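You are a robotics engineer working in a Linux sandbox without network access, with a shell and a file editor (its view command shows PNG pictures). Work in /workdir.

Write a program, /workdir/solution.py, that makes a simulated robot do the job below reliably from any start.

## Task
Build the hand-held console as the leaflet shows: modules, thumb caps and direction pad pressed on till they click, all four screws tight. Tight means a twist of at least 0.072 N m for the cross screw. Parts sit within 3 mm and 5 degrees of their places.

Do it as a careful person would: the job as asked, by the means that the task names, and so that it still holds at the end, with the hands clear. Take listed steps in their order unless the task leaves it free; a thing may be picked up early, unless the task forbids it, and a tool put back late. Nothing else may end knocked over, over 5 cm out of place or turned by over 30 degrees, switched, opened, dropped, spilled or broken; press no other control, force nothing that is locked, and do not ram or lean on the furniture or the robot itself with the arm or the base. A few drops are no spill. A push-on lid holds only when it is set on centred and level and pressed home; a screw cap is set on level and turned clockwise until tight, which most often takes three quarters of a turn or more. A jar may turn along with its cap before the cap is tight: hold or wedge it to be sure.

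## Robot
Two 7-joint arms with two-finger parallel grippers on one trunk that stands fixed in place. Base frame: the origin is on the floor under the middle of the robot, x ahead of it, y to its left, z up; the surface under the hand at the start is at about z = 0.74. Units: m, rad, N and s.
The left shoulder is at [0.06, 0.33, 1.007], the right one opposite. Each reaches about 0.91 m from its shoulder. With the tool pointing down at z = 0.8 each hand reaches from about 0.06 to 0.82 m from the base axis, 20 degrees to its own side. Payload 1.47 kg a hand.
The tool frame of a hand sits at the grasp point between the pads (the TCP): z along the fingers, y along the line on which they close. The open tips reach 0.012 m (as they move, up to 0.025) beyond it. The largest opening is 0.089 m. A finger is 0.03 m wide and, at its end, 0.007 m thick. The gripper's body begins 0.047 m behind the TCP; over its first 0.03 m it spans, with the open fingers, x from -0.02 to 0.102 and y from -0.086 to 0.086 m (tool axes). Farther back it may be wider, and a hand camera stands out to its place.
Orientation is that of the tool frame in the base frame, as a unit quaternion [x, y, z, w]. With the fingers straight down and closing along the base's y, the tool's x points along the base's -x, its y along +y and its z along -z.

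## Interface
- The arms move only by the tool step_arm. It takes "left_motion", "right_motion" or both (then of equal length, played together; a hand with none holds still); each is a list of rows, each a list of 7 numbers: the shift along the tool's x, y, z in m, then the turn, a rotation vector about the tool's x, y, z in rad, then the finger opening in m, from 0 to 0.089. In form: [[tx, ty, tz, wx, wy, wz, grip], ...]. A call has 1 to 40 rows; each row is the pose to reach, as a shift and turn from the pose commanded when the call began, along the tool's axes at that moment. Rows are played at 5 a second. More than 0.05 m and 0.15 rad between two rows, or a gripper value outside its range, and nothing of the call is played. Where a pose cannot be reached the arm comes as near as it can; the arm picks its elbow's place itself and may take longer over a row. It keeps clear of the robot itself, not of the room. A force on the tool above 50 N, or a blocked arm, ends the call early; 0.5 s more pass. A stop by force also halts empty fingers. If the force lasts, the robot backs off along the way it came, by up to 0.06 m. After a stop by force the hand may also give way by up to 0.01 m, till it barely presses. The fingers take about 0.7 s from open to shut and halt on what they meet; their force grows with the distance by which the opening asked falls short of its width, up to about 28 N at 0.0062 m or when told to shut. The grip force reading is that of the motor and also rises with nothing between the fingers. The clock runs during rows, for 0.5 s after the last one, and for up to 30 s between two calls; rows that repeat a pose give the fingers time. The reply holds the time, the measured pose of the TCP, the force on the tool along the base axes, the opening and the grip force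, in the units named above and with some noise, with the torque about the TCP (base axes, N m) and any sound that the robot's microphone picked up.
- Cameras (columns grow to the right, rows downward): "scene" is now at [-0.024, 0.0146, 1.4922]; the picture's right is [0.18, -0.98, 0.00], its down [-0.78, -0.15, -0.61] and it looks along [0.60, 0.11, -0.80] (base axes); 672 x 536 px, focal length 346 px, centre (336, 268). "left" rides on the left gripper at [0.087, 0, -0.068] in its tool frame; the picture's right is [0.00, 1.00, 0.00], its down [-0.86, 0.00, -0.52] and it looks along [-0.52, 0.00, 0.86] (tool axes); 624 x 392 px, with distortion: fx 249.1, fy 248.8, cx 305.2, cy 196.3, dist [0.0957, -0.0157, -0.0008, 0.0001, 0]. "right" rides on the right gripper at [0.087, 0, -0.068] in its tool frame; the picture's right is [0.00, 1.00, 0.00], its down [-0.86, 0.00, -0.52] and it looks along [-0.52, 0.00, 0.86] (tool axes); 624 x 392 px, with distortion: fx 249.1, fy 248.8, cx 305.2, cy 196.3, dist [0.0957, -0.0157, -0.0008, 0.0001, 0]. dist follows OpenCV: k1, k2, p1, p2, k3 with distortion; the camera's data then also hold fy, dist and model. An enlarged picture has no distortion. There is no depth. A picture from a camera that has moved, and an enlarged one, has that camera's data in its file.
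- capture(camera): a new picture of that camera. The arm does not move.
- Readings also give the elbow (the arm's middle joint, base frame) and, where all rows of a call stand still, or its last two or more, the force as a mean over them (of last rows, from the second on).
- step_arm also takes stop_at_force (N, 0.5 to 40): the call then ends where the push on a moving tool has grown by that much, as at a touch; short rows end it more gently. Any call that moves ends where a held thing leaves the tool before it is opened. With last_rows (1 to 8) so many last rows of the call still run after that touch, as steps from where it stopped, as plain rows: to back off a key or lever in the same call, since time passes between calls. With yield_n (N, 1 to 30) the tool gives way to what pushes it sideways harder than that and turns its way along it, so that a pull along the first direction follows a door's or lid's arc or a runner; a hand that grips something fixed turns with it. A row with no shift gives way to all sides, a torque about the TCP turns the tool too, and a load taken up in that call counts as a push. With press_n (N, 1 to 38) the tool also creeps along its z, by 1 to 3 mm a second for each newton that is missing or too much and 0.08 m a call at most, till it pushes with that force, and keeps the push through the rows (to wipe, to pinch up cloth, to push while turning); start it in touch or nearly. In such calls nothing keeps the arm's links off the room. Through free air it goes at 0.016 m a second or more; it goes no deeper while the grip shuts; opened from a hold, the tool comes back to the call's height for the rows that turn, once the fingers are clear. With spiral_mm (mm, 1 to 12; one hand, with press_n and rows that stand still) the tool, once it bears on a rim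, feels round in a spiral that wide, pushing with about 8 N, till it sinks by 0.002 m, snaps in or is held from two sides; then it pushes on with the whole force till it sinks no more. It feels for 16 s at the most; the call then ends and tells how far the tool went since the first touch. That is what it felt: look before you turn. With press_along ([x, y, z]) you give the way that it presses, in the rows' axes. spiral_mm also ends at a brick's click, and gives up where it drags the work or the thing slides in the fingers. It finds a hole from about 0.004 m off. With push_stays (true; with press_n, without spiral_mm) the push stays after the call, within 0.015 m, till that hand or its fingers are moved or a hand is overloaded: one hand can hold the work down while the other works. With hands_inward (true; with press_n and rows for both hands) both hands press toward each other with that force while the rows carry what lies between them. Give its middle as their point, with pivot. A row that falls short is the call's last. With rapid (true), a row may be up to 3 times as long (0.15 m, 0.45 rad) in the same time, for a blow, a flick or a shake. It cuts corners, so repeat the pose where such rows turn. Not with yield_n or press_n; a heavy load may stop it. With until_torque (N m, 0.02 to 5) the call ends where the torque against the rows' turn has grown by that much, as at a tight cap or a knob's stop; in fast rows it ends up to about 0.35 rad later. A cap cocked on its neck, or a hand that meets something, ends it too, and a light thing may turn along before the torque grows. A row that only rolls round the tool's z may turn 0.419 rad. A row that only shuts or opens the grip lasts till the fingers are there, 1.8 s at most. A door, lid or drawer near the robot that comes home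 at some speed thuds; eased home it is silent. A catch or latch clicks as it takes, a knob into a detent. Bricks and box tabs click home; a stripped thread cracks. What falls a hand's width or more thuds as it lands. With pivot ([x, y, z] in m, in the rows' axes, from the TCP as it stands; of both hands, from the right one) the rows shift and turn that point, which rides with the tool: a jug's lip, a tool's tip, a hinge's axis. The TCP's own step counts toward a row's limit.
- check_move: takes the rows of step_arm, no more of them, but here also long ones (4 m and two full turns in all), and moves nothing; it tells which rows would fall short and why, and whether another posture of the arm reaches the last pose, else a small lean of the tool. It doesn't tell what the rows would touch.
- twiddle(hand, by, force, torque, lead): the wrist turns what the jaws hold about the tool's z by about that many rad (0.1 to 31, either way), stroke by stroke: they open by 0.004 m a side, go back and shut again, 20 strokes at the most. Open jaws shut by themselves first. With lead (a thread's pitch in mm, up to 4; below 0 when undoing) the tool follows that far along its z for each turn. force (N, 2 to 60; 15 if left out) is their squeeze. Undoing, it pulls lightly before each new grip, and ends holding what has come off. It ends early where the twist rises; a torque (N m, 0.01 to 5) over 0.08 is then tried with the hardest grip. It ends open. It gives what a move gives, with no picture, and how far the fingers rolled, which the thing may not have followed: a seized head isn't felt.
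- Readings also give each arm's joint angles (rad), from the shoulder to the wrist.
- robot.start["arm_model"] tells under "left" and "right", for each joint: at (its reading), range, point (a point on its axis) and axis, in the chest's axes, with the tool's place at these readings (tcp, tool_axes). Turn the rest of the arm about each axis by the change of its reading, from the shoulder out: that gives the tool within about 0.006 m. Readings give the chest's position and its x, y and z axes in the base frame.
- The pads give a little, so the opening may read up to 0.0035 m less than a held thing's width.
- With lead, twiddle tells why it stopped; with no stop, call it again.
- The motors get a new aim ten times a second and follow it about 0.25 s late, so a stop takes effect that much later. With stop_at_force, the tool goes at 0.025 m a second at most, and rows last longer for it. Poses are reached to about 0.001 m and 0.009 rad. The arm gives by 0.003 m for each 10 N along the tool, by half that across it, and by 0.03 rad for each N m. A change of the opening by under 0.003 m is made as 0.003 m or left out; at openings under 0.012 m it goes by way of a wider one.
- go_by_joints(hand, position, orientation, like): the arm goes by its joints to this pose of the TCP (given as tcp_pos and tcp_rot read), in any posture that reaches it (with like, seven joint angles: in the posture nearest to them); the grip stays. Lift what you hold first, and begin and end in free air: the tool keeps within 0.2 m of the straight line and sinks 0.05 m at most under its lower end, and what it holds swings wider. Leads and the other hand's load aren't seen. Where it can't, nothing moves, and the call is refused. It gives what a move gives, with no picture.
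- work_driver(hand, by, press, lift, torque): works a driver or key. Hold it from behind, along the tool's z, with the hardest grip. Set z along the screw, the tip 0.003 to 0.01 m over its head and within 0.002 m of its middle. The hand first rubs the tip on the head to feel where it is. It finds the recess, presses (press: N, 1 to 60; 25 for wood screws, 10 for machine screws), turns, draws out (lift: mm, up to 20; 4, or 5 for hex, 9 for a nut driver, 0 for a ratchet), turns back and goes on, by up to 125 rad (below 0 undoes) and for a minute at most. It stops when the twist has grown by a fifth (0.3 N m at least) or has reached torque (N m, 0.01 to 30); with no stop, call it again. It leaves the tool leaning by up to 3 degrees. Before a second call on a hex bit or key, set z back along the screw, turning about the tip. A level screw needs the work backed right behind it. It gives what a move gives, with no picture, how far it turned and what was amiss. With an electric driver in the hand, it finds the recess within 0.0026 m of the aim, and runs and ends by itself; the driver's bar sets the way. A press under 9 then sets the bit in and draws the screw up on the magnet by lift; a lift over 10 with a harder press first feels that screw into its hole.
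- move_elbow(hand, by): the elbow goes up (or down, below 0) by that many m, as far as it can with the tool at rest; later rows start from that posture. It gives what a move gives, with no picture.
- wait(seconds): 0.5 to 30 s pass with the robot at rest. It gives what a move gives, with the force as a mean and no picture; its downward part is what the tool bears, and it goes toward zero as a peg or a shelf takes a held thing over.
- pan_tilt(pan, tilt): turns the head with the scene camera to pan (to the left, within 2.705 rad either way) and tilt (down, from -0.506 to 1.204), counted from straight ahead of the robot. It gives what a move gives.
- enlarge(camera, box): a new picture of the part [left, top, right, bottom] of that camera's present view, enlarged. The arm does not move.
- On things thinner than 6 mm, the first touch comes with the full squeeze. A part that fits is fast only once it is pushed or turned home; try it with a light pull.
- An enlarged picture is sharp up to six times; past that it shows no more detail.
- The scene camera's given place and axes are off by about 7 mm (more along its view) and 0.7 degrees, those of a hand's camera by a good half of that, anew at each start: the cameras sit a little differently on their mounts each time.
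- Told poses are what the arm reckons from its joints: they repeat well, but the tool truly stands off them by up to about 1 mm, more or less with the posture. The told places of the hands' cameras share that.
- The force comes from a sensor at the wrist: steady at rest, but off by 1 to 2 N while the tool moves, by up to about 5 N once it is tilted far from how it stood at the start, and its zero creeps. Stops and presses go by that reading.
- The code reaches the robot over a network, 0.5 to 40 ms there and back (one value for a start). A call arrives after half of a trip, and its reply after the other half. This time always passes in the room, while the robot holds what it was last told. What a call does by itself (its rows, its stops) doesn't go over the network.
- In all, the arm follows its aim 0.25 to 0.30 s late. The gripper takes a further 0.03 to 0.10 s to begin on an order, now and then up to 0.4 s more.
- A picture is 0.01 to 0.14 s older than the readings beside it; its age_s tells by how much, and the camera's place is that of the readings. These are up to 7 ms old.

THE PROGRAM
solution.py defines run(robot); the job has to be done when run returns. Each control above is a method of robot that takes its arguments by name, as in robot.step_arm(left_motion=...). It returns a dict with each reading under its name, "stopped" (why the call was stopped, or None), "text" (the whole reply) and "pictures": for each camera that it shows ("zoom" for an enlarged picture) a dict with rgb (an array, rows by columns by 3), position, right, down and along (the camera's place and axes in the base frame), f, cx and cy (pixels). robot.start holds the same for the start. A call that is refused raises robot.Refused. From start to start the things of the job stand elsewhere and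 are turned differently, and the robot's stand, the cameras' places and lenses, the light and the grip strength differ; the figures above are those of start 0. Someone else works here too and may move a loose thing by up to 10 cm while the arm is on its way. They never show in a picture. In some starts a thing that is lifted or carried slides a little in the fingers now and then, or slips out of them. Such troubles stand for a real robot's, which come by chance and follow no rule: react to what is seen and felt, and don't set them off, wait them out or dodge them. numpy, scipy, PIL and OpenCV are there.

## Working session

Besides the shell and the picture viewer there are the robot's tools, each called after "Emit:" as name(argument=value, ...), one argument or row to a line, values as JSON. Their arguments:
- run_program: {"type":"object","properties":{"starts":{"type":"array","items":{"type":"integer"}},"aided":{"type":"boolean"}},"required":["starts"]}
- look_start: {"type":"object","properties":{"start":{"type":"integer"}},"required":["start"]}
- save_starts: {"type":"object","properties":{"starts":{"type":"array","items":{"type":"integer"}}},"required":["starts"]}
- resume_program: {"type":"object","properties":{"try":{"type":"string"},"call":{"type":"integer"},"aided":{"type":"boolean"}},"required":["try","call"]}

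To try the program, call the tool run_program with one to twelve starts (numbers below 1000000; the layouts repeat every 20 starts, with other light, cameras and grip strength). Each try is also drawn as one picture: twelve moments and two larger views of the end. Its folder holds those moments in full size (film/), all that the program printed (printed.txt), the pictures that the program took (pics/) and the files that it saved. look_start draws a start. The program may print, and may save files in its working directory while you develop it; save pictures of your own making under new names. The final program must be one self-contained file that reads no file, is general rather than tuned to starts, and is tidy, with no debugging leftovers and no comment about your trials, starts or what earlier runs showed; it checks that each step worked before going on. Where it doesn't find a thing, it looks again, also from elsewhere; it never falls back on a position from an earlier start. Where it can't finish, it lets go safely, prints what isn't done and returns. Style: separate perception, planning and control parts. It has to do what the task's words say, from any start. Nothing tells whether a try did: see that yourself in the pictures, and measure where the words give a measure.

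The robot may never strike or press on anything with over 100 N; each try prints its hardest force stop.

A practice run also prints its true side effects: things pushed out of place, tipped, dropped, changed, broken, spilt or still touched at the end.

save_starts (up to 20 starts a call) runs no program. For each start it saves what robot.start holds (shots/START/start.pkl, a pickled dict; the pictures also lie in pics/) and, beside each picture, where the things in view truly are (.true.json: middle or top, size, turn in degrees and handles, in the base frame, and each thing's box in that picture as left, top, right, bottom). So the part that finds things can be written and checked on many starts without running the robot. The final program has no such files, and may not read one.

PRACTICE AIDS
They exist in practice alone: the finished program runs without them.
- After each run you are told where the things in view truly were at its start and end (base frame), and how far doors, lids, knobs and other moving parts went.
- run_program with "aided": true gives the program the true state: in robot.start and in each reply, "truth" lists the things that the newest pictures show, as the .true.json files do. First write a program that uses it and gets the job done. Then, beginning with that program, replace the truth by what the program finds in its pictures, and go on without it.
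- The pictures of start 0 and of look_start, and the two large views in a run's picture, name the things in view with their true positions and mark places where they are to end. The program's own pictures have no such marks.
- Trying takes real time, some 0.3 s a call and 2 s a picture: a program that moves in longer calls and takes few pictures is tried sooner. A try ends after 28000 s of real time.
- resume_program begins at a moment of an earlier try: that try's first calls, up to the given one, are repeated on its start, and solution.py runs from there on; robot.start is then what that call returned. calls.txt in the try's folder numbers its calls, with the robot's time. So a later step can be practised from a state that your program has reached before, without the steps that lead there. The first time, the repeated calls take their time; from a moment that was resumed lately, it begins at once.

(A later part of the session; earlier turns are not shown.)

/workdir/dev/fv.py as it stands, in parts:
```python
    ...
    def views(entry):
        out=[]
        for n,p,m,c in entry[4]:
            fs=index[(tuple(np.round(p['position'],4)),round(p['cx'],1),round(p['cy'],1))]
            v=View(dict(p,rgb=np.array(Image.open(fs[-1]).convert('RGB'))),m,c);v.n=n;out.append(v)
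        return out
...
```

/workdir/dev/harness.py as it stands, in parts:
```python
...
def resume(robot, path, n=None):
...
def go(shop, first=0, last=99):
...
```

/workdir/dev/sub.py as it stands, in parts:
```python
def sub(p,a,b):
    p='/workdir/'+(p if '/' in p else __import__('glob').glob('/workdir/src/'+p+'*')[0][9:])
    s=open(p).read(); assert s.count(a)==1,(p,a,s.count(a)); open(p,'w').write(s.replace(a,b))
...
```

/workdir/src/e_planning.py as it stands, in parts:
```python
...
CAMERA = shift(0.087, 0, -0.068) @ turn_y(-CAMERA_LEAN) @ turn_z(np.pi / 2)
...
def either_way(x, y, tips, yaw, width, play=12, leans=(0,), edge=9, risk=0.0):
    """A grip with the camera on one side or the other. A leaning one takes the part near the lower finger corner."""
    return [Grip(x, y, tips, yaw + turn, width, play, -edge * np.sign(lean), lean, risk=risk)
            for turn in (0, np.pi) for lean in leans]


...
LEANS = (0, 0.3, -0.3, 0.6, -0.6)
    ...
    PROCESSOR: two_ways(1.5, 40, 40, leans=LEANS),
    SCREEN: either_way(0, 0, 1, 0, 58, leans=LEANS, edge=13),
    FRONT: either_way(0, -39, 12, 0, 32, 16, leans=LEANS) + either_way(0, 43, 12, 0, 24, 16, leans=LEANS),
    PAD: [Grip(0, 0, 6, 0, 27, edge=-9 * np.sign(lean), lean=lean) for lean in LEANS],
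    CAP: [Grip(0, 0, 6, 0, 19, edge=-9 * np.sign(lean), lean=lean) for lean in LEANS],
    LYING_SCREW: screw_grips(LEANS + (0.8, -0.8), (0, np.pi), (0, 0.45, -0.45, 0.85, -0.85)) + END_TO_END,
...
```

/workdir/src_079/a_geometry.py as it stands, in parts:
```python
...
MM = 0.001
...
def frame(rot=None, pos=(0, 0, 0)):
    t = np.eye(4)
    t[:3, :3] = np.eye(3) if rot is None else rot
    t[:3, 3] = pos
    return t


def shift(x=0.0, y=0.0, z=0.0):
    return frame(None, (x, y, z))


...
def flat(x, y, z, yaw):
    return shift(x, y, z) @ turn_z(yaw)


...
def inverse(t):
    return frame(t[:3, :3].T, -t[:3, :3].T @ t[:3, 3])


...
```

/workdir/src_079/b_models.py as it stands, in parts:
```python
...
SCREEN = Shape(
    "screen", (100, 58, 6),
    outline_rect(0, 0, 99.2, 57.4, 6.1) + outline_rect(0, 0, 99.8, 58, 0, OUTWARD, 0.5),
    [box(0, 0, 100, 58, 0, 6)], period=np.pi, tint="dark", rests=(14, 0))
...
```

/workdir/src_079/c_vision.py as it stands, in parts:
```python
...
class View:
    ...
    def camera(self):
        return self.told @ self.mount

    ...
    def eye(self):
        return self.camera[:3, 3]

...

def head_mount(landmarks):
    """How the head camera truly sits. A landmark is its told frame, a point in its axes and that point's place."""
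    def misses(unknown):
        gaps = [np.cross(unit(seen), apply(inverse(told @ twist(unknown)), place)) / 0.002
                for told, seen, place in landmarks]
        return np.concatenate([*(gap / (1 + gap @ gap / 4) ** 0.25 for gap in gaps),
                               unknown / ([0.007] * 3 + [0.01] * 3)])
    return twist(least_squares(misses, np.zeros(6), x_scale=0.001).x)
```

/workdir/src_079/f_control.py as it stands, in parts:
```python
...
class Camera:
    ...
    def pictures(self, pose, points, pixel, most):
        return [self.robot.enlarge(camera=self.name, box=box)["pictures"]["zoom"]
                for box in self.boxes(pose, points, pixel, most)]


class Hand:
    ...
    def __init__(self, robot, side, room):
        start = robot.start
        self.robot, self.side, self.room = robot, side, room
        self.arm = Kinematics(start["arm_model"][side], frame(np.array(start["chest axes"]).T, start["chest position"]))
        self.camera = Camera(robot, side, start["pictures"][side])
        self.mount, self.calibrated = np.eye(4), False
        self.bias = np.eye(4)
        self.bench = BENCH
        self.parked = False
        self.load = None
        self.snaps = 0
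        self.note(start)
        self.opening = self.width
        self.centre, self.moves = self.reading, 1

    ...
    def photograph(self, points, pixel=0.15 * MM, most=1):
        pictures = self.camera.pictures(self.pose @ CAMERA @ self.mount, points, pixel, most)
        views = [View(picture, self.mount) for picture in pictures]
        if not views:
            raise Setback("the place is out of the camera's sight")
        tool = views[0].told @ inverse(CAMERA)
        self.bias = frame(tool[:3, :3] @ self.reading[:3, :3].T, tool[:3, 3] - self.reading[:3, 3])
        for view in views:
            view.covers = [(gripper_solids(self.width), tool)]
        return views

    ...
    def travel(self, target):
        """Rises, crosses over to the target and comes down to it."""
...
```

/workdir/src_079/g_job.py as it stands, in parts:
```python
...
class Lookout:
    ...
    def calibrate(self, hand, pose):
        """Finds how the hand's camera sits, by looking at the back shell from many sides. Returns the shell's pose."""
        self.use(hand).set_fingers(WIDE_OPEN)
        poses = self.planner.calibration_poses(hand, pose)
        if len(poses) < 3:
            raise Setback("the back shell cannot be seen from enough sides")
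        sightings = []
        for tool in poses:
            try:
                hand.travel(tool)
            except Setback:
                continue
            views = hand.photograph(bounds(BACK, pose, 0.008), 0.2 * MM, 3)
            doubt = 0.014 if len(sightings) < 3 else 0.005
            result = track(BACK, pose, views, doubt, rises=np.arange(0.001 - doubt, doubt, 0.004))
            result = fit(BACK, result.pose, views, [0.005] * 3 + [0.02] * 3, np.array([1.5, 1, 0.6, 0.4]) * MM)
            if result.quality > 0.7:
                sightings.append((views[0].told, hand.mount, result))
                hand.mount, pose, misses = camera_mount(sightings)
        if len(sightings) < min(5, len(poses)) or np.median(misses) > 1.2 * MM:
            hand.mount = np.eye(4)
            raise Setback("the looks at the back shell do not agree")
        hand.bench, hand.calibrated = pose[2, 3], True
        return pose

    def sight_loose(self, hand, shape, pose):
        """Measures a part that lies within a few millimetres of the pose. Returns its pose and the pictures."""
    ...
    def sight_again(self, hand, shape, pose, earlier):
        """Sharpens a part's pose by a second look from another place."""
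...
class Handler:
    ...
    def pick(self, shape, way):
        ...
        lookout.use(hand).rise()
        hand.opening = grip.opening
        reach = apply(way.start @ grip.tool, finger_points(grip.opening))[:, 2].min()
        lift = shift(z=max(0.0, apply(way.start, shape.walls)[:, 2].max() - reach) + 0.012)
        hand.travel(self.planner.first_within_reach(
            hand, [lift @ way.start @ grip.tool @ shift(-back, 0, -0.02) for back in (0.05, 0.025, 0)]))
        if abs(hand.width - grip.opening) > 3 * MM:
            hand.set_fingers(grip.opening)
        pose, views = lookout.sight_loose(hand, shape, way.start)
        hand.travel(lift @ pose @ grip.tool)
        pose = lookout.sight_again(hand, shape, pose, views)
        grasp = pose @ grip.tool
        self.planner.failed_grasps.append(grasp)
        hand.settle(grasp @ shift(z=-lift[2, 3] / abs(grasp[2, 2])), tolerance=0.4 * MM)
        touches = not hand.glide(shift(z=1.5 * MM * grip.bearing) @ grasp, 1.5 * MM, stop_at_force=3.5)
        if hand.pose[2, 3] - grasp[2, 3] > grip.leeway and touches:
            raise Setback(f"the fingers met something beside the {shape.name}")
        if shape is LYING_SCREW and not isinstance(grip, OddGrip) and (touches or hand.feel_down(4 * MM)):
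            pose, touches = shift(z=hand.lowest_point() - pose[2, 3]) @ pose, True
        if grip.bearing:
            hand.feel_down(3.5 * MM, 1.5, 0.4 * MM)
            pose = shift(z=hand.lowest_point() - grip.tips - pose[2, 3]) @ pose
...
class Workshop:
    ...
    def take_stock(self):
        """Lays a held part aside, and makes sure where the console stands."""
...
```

```bash
cd /workdir && python3 - <<'EOF'
exec(open('dev/sub.py').read())
sub('c_', '''def head_mount(landmarks):''', '''def camera_advance(looks):
    """How far ahead of its usual place on the gripper a camera is told to sit, along its own line of sight.

    A look is the camera's frame as reckoned from the tool's reading, and its told frame. The readings are also off
    by about a millimetre in a direction that does not turn with the tool. An advance within their doubt is ignored.
    """
    rows = [np.c_[np.eye(3), told[:3, 2]] for _, told in looks] + [0.25 * np.eye(3, 4)]
    gaps = [(told - reckoned)[:3, 3] for reckoned, told in looks] + [np.zeros(3)]
    return max(0.0, np.linalg.lstsq(np.vstack(rows), np.concatenate(gaps), rcond=None)[0][3] - 0.9 * MM)


def head_mount(landmarks):''')
sub('f_', '''        self.mount, self.calibrated = np.eye(4), False
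''', '''        self.camera_place, self.mount, self.calibrated = CAMERA, np.eye(4), False
''')
sub('f_', '''self.camera.pictures(self.pose @ CAMERA @ self.mount,''', '''self.camera.pictures(self.pose @ self.camera_place @ self.mount,''')
sub('f_', '''        tool = views[0].told @ inverse(CAMERA)
''', '''        tool = views[0].told @ inverse(self.camera_place)
''')
sub('g_', '''        sightings = []
        for tool in poses:''', '''        sightings, looks = [], []
        for tool in poses:''')
sub('g_', '''            doubt = 0.014 if len(sightings) < 3 else 0.005
''', '''            looks.append((hand.reading @ CAMERA, views[0].told))
            doubt = 0.014 if len(sightings) < 3 else 0.005
''')
sub('g_', '''        hand.bench, hand.calibrated = pose[2, 3], True
''', '''        hand.camera_place = CAMERA @ shift(z=camera_advance(looks))
        hand.bench, hand.calibrated = pose[2, 3], True
''')
sub('e_', '''    SCREEN: either_way(0, 0, 1, 0, 58, leans=LEANS, edge=13),
''', '''    SCREEN: either_way(0, 0, 1, 0, 58, leans=LEANS, edge=13)
    + [grip for x in (0, -15, 15, -30, 30, -45, 45) for play in (12, 6) if x or play < 12
       for grip in either_way(x, 0, 1, 0, 58, play, risk=abs(x) / 30 + (12 - play) / 8)],
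''')
sub('g_', '''        pose, views = lookout.sight_loose(hand, shape, way.start)
        hand.travel(lift @ pose @ grip.tool)
        pose = lookout.sight_again(hand, shape, pose, views)
        grasp = pose @ grip.tool
        self.planner.failed_grasps.append(grasp)
''', '''        pose, views = lookout.sight_loose(hand, shape, way.start)
        self.planner.failed_grasps.append(pose @ grip.tool)
        hand.travel(lift @ pose @ grip.tool)
        pose = lookout.sight_again(hand, shape, pose, views)
        grasp = pose @ grip.tool
''')
EOF
grep -n "def equivalents" -A12 src/*.py | cut -d- -f3-; grep -n "class Clutter" -A32 src/d_survey.py; grep -n "def finger_points" -A12 src/b_models.py; sed -n 258,285p src/b_models.py
```

```text
src/e_planning.py:32:def equivalents(shape, pose, steps=12):
    """The poses in which the part looks the same."""
    period = shape.period or 2 * np.pi / steps
    return [pose @ turn_z(k * period) for k in range(int(round(2 * np.pi / period)))]


class Kinematics:
    """One arm's joints, from the model that the robot gives."""

    def __init__(self, model, chest):
        self.axes = unit(model["axis"]) @ chest[:3, :3].T
        self.points = apply(chest, model["point"])
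        self.at = np.array(model["at"])
318:class Clutter:
319-    """What lies round a part, from close pictures: sharp edges and colours that are not its own."""
320-
321-    def __init__(self, views, shape, pose, height):
322-        reach = shape.radius + 0.03
323-        self.plan = plan = Plan(views, pose[:2, 3] - reach, pose[:2, 3] + reach, height + 0.004, 0.5 * MM)
324-        detail = np.linalg.norm(plan.image - cv2.GaussianBlur(plan.image, (0, 0), 1.5), axis=2)
325-        colours = plan.image / np.median([bench_colour(view) for view in views], axis=0)
326-        seen = cv2.erode(plan.valid.astype(np.uint8), disc(9)) > 0
327-        busy = (detail > max(5.0, 4.5 * np.median(detail[seen]))) | (colours.max(axis=2) > 1.3 * colours.min(axis=2))
328-        busy &= seen & ~plan.covered_by(shape, pose, 2.5 * MM)
329-        self.busy = cv2.morphologyEx(busy.astype(np.uint8), cv2.MORPH_CLOSE, disc(9))
330-
331-    def share(self, points):
332-        return float(self.busy[self.plan.cells(points)].mean())
333-
334-
335-class Found:
336-    """A loose part where it was seen, with what lies round it."""
337-
338-    def __init__(self, shape, pose, clutter=None):
339-        self.shape, self.pose, self.clutter = shape, pose, clutter
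340-
341-
342-class Survey:
343-    """The bench from above: where it is bare, where the leaflet stands and where parts may lie."""
344-
345-    def __init__(self, views, height, low=BENCH_LOW, high=BENCH_HIGH, step=1.2 * MM):
346-        self.views, self.height = views, height
347-        self.plan = plan = Plan(views, low, high, height + 0.004, step)
348-        xx, yy, _ = plan.tensor()
349-        edge = np.sqrt(xx + yy)
350-        colours = plan.image / np.median([bench_colour(view) for view in views], axis=0)

def gripper_solids(width):
    """The fingers and their links in the tool frame."""
    half, tip = width / 2 / MM, finger_reach(width) / MM
    solids = [solid for side in (-1, 1) for solid in (
        box(0, side * (half + 3.5), 31, 8, tip - 38, tip + 0.5),
        box(0, side * (half + 10.5), 19, 8, tip - 48, tip - 8.5),
        box(0, side * (half / 2 + 28), 30, half + 50, -50, tip - 42))]
    return np.array(solids, float) * ([MM] * 6 + [1])


def hidden(points, eye, solids, pose, inset=0.4 * MM):
    """Which points lie behind one of the solids, seen from the eye."""
    local = inverse(pose)
    start = apply(local, points)[:, None]
    ray = apply(local, eye) - start
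    ray = np.where(np.abs(ray) < 1e-9, 1e-9, ray)
    centre = np.c_[solids[:, :2], solids[:, 4:6].mean(axis=1)]
    half = np.c_[solids[:, 2:4], (solids[:, 5] - solids[:, 4]) / 2] - inset
    ends = np.sort([(centre - half - start) / ray, (centre + half - start) / ray], axis=0)
    enter, leave = np.maximum(ends[0].max(axis=2), 0), np.minimum(ends[1].min(axis=2), 1)
    offset, level = (start - centre)[..., :2], ray[..., :2]
    nearest = np.clip(-(offset * level).sum(axis=2) / (level ** 2).sum(axis=2), enter, leave)
    through_round = np.linalg.norm(offset + nearest[..., None] * level, axis=2) < half[:, 0]
    return ((enter < leave) & ((solids[:, 6] == 0) | through_round)).any(axis=1)


def clearances(points, solids, pose):
```

```bash
cd /workdir && cat > dev/m31.py <<'EOF'
def main(robot):
    shop = resume(robot, '080_start158/ck_6.pkl', 1300)
    for h, a in zip(shop.hands, (2.3, 0)):
        h.camera_place = CAMERA @ shift(z=a * MM); h.parked = False; h.load = None; h.opening = h.width
    shop.lookout.last_seen[SCREEN] = flat(0.49, 0.03, 0.76, 1.2)
    shop.take_stock()
    go(shop, 7, 8)
EOF
./mk m31
```

```text
(no output)
```

Emit:
resume_program(
  try="079_start158",
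  call=1305,
)

```text
start 158: the program ran to its end; ended at 1678 s after 175 calls; force stops 0; side effects: none; picture: runs/081_start158/film.png
truly, at the start (base frame, m): beige back shell middle [0.678, 0.112, 0.76], turned -90.0 degrees; silver flat battery middle [0.549, 0.217, 0.745], turned 98.0 degrees; green main board middle [0.809, 0.086, 0.771], turned 84.0 degrees; black screen middle [0.743, 0.317, 0.757], turned -95.0 degrees; teal front shell middle [0.511, 0.415, 0.754], turned 74.0 degrees; round speaker middle [0.602, -0.07, 0.744], turned 71.0 degrees; round speaker middle [0.513, 0.073, 0.744], turned -116.0 degrees; blue processor module middle [0.642, -0.225, 0.747], turned -67.0 degrees; red amplifier module middle [0.511, -0.372, 0.747], turned 172.0 degrees; black thumb cap middle [0.747, -0.183, 0.748], turned -94.0 degrees; black thumb cap middle [0.669, -0.324, 0.748], turned 164.0 degrees; orange direction pad middle [0.543, 0.008, 0.747], turned -177.0 degrees; cross screw middle [0.589, 0.156, 0.744], turned 152.0 degrees; cross screw middle [0.684, -0.163, 0.744], turned -89.0 degrees; cross screw middle [0.62, -0.137, 0.744], turned -156.0 degrees; cross screw middle [0.64, -0.063, 0.744], turned 162.0 degrees
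truly, at the end (base frame, m): beige back shell middle [0.409, -0.081, 0.76], turned -91.0 degrees; silver flat battery middle [0.418, -0.081, 0.748], turned -91.0 degrees; green main board middle [0.414, -0.081, 0.769], turned -91.0 degrees; black screen middle [0.414, -0.081, 0.774], turned 88.0 degrees; teal front shell middle [0.409, -0.081, 0.769], turned -91.0 degrees; round speaker middle [0.377, -0.138, 0.747], turned 177.0 degrees; round speaker middle [0.38, -0.022, 0.747], turned 35.0 degrees; blue processor module middle [0.414, -0.057, 0.763], turned -92.0 degrees; black thumb cap middle [0.747, -0.183, 0.748], turned -94.0 degrees; black thumb cap middle [0.669, -0.324, 0.748], turned 164.0 degrees; orange direction pad middle [0.543, 0.008, 0.747], turned -177.0 degrees; cross screw middle [0.589, 0.155, 0.744], turned -172.0 degrees; cross screw middle [0.684, -0.163, 0.744], turned -89.0 degrees; cross screw middle [0.62, -0.137, 0.744], turned -156.0 degrees; cross screw middle [0.64, -0.063, 0.744], turned 162.0 degrees; screw block middle [0.754, -0.085, 0.747], turned -90.0 degrees
DONE
```

```bash
cd /workdir; grep -E "^> (to_|pick|put_down|relay)|held_fit" runs/081_start158/log.txt | cut -c1-200 | head -30; awk '/> pick screen/{f=1} f' runs/081_start158/log.txt | grep -E "^  #" | cut -c1-210 | head -24
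```

```text
> to_seat way 83.99 right w58 gcost 0.00  to (415.4 -80.5 771.5 yaw 88.5 tilt 0.3)
> to_relay way 1.97 right w58 gcost 1.50  to (400.0 140.0 740.0 yaw -120.0 tilt 0.0)
> relay screen way 1.97 right w58 gcost 1.50  to (400.0 140.0 740.0 yaw -120.0 tilt 0.0) [610s]
> pick screen way 1.97 right w58 gcost 1.50  to (400.0 140.0 740.0 yaw -120.0 tilt 0.0) [610s]
> put_down right (400.0 140.0 740.0 yaw -120.0 tilt 0.0) [622s]
    held_fit screen [1362, 1363] (400.6 139.8 806.4 yaw -120.1 tilt 0.8) q0.98 s82  moved [  0.03   0.05   0.51   1.53 -10.42   3.33]
> to_seat way 0.20 right w58 gcost 0.00  to (415.4 -80.5 771.5 yaw 88.5 tilt 0.3)
> pick screen way 0.20 right w58 gcost 0.00  to (415.4 -80.5 771.5 yaw 88.5 tilt 0.3) [640s]
    held_fit screen [1403, 1404] (413.3 -140.3 806.2 yaw 88.2 tilt 0.1) q0.96 s105  moved [ 0.19 -0.02  0.46 -2.26 -4.94  2.33]
    held_fit screen [1409, 1410] (415.7 -81.2 781.0 yaw 88.8 tilt 0.4) q0.98 s104  moved [ 0.02 -0.05  0.03 -3.9  -0.61 -1.58]
> to_seat way 2.17 left w32 gcost 0.00  to (411.7 -80.5 753.8 yaw -91.6 tilt 0.3)
> pick front shell way 2.17 left w32 gcost 0.00  to (411.7 -80.5 753.8 yaw -91.6 tilt 0.3) [681s]
    held_fit front shell [1451, 1452] (311.7 -76.4 810.5 yaw -91.6 tilt 0.4) q0.92 s212  moved [-0.21 -0.1   0.08  2.68  0.29  2.85]
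    held_fit front shell [1458, 1459] (410.1 -79.9 785.4 yaw -91.2 tilt 0.2) q0.94 s223  moved [-0.14 -0.23 -0.25 -5.58  2.58  1.95]
  #1344 t1535 r1.7 go_b r [-0.67 -0.69 -0.02  2.66 -0.02  1.18 -0.16]  p [ 271.3 -506.3  957.6] F [ 0.3  0.2 -0.3] M [-30.  30.  10.] w88.8 g0  
  #1345 t1536 r0.6 go_b r [-0.01 -0.59  0.    2.73 -0.01  0.99 -0.17]  p [ 346.7 -332.4  911.4] F [ 0.1  0.2 -0.3] M [-30.   0.  10.] w88.8 g0  
  #1346 t1538 r0.5 go_b r [ 0.41 -0.07  0.03  2.44 -0.    0.78 -0.42]  p [ 421.4 -157.9  865.5] F [-0.2  0.2 -0.4] M [-20. -40.  10.] w88.8 g0  
  #1347 t1539 r0.6 go_b r [ 0.65  0.47  0.02  1.86 -0.02  0.83 -0.86]  p [495.3  14.6 819.7] F [ 0.2  0.4 -0.4] M [-60.  10.  10.] w88.8 g0  
  #1348 t1540 r0.4 step r 2x[ 0.  0.  0.  0.  0.  0. 70.]  p [495.9  13.9 819.4] F [ 0.5 -0.1 -0.3] M [30. 50. 10.] w69.9 g0  
  #1351 t1541 r0.4 step r 1x[-0.02  0.   -6.7   0.    0.    0.   70.  ]  p [495.8  14.9 826.6] F [ 0.3  0.  -0.4] M [-10.  30.  20.] w69.9 g0  
  #1352 t1542 r0.3 step r 2x[49.06  1.18 -0.18 -3.12 10.34  1.38 70.  ]  p [497.8  63.4 826.5] F [ 0.5  0.1 -0.5] M [-10.  50.  10.] w69.9 g0  
  #1353 t1545 r0.8 step r 5x[-0.26 -0.03 47.45 -0.74  0.57 -0.17 70.  ] {'stop_at_force': 5} p [498.2  63.2 779.2] F [ 0.1  0.3 -0.1] M [-50. -10.   0.] w69.9 g0  
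  #1356 t1548 r0.9 step r 10x[-0.18  0.1  14.81 -0.5  -6.29  0.25 70.  ] {'stop_at_force': 3.5} p [498.1  63.4 764.3] F [ 0.3  0.  -0.2] M [-10.  30.  10.] w69.9 g0  
  #1357 t1549 r0.8 step r 5x[ 0.  0.  0.  0.  0.  0. 50.]  p [498.   63.5 764.3] F [ 0.2  0.1 -0.3] M [ 0. 20.  0.] w58.1 g27  
  #1358 t1551 r0.9 step r 4x[ 0.02  0.03 -6.    0.    0.    0.   50.  ] {'stop_at_force': 8} p [498.   63.3 770.1] F [ 0.2 -0.1 -0.8] M [50. 20. 20.] w58.1 g28  
  #1359 t1553 r1.7 step r 5x[  0.24   0.27 -60.32   0.     0.     0.    50.  ]  p [499.   64.5 830.1] F [ 0.3  0.1 -0.9] M [20. 20. 10.] w58.1 g28  
  #1360 t1555 r1.1 go_b r [ 0.94  0.66  0.01  1.5  -0.01  0.97 -0.09]  p [422.1 178.5 830.6] F [ 0.2  0.2 -0.7] M [ 0. 10. 20.] w58.1 g27  
  #1361 t1556 r0.6 step r 2x[ 0.  0.  0.  0.  0.  0. 50.]  p [422.3 178.3 830.6] F [ 0.4  0.2 -0.7] M [10. 20. 20.] w58.1 g28  
  #1364 t1556 r0.6 step r 1x[-0.29 -0.56 -0.36 -1.63 13.02 -2.9  50.  ]  p [420.9 178.2 830.4] F [ 0.4  0.1 -1.1] M [ 0. 40. 10.] w58.1 g27  
  #1365 t1559 r1.6 step r 5x[-0.67 -0.03 45.9  -0.06  0.58 -0.83 50.  ] {'stop_at_force': 5} p [421.7 177.7 784.4] F [ 0.3  0.1 -0.7] M [ 0. 10. 20.] w58.1 g28  
  #1366 t1564 r3.1 step r 28x[-0.47 -0.09 28.    0.    0.    0.   50.  ] {'stop_at_force': 3.0} p [421.8 178.3 764.7] F [0.6 0.4 0.4] M [-100.   80.   20.] w58.1 g28 stopped in row 24 (right hand): the force on
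  #1367 t1565 r0.5 step r 2x[ 0.  0.  0.  0.  0.  0. 70.]  p [421.7 178.2 764.7] F [ 0.4  0.1 -0.3] M [-20.  40.  10.] w69.9 g0  
  #1368 t1567 r0.5 step r 4x[  0.   0. -12.   0.   0.   0.  70.]  p [421.7 178.  776.3] F [ 0.   0.  -0.4] M [ 0.  0. 10.] w69.9 g0  
  #1369 t1568 r0.6 step r 4x[  0.76  -0.03 -50.13   0.     0.     0.    70.  ]  p [421.7 178.2 826.6] F [ 0.1 -0.1 -0.9] M [  0. -10.  10.] w69.9 g0  
  #1370 t1570 r0.8 go_b r [ 0.85 -0.02 -0.09  2.36 -0.02  0.8   0.29]  p [365.9 -37.6 871.4] F [ 0.5  0.2 -0.2] M [-10.  50.  10.] w69.9 g0  
  #1371 t1572 r0.7 go_b r [ 0.31 -0.71 -0.01  2.8  -0.01  1.05  0.4 ]  p [ 310.2 -252.3  914.9] F [ 0.5 -0.1 -0.1] M [20. 70. 10.] w69.9 g0  
  #1372 t1573 r0.9 go_b r [-0.59 -0.87 -0.01  2.75 -0.02  1.25  0.04]  p [ 254.4 -466.2  958.7] F [ 0.7 -0.2 -0.5] M [40. 80.  0.] w69.9 g0  
  #1373 t1576 r0.9 go_b r [-1.2  -0.34  0.01  2.28 -0.    1.2   0.01]  p [ 199.2 -679.8 1002. ] F [ 0.3  0.4 -0.4] M [-50.  30.  10.] w69.9 g0  
```

```bash
cd /workdir && ./mk && python3 dev/lint.py; awk 'length>120' solution.py | wc -l; grep -c "" solution.py; cp -r src src_082; cp solution.py dev/final_082.py
```

```text
unused def run 3056
0
3060
```

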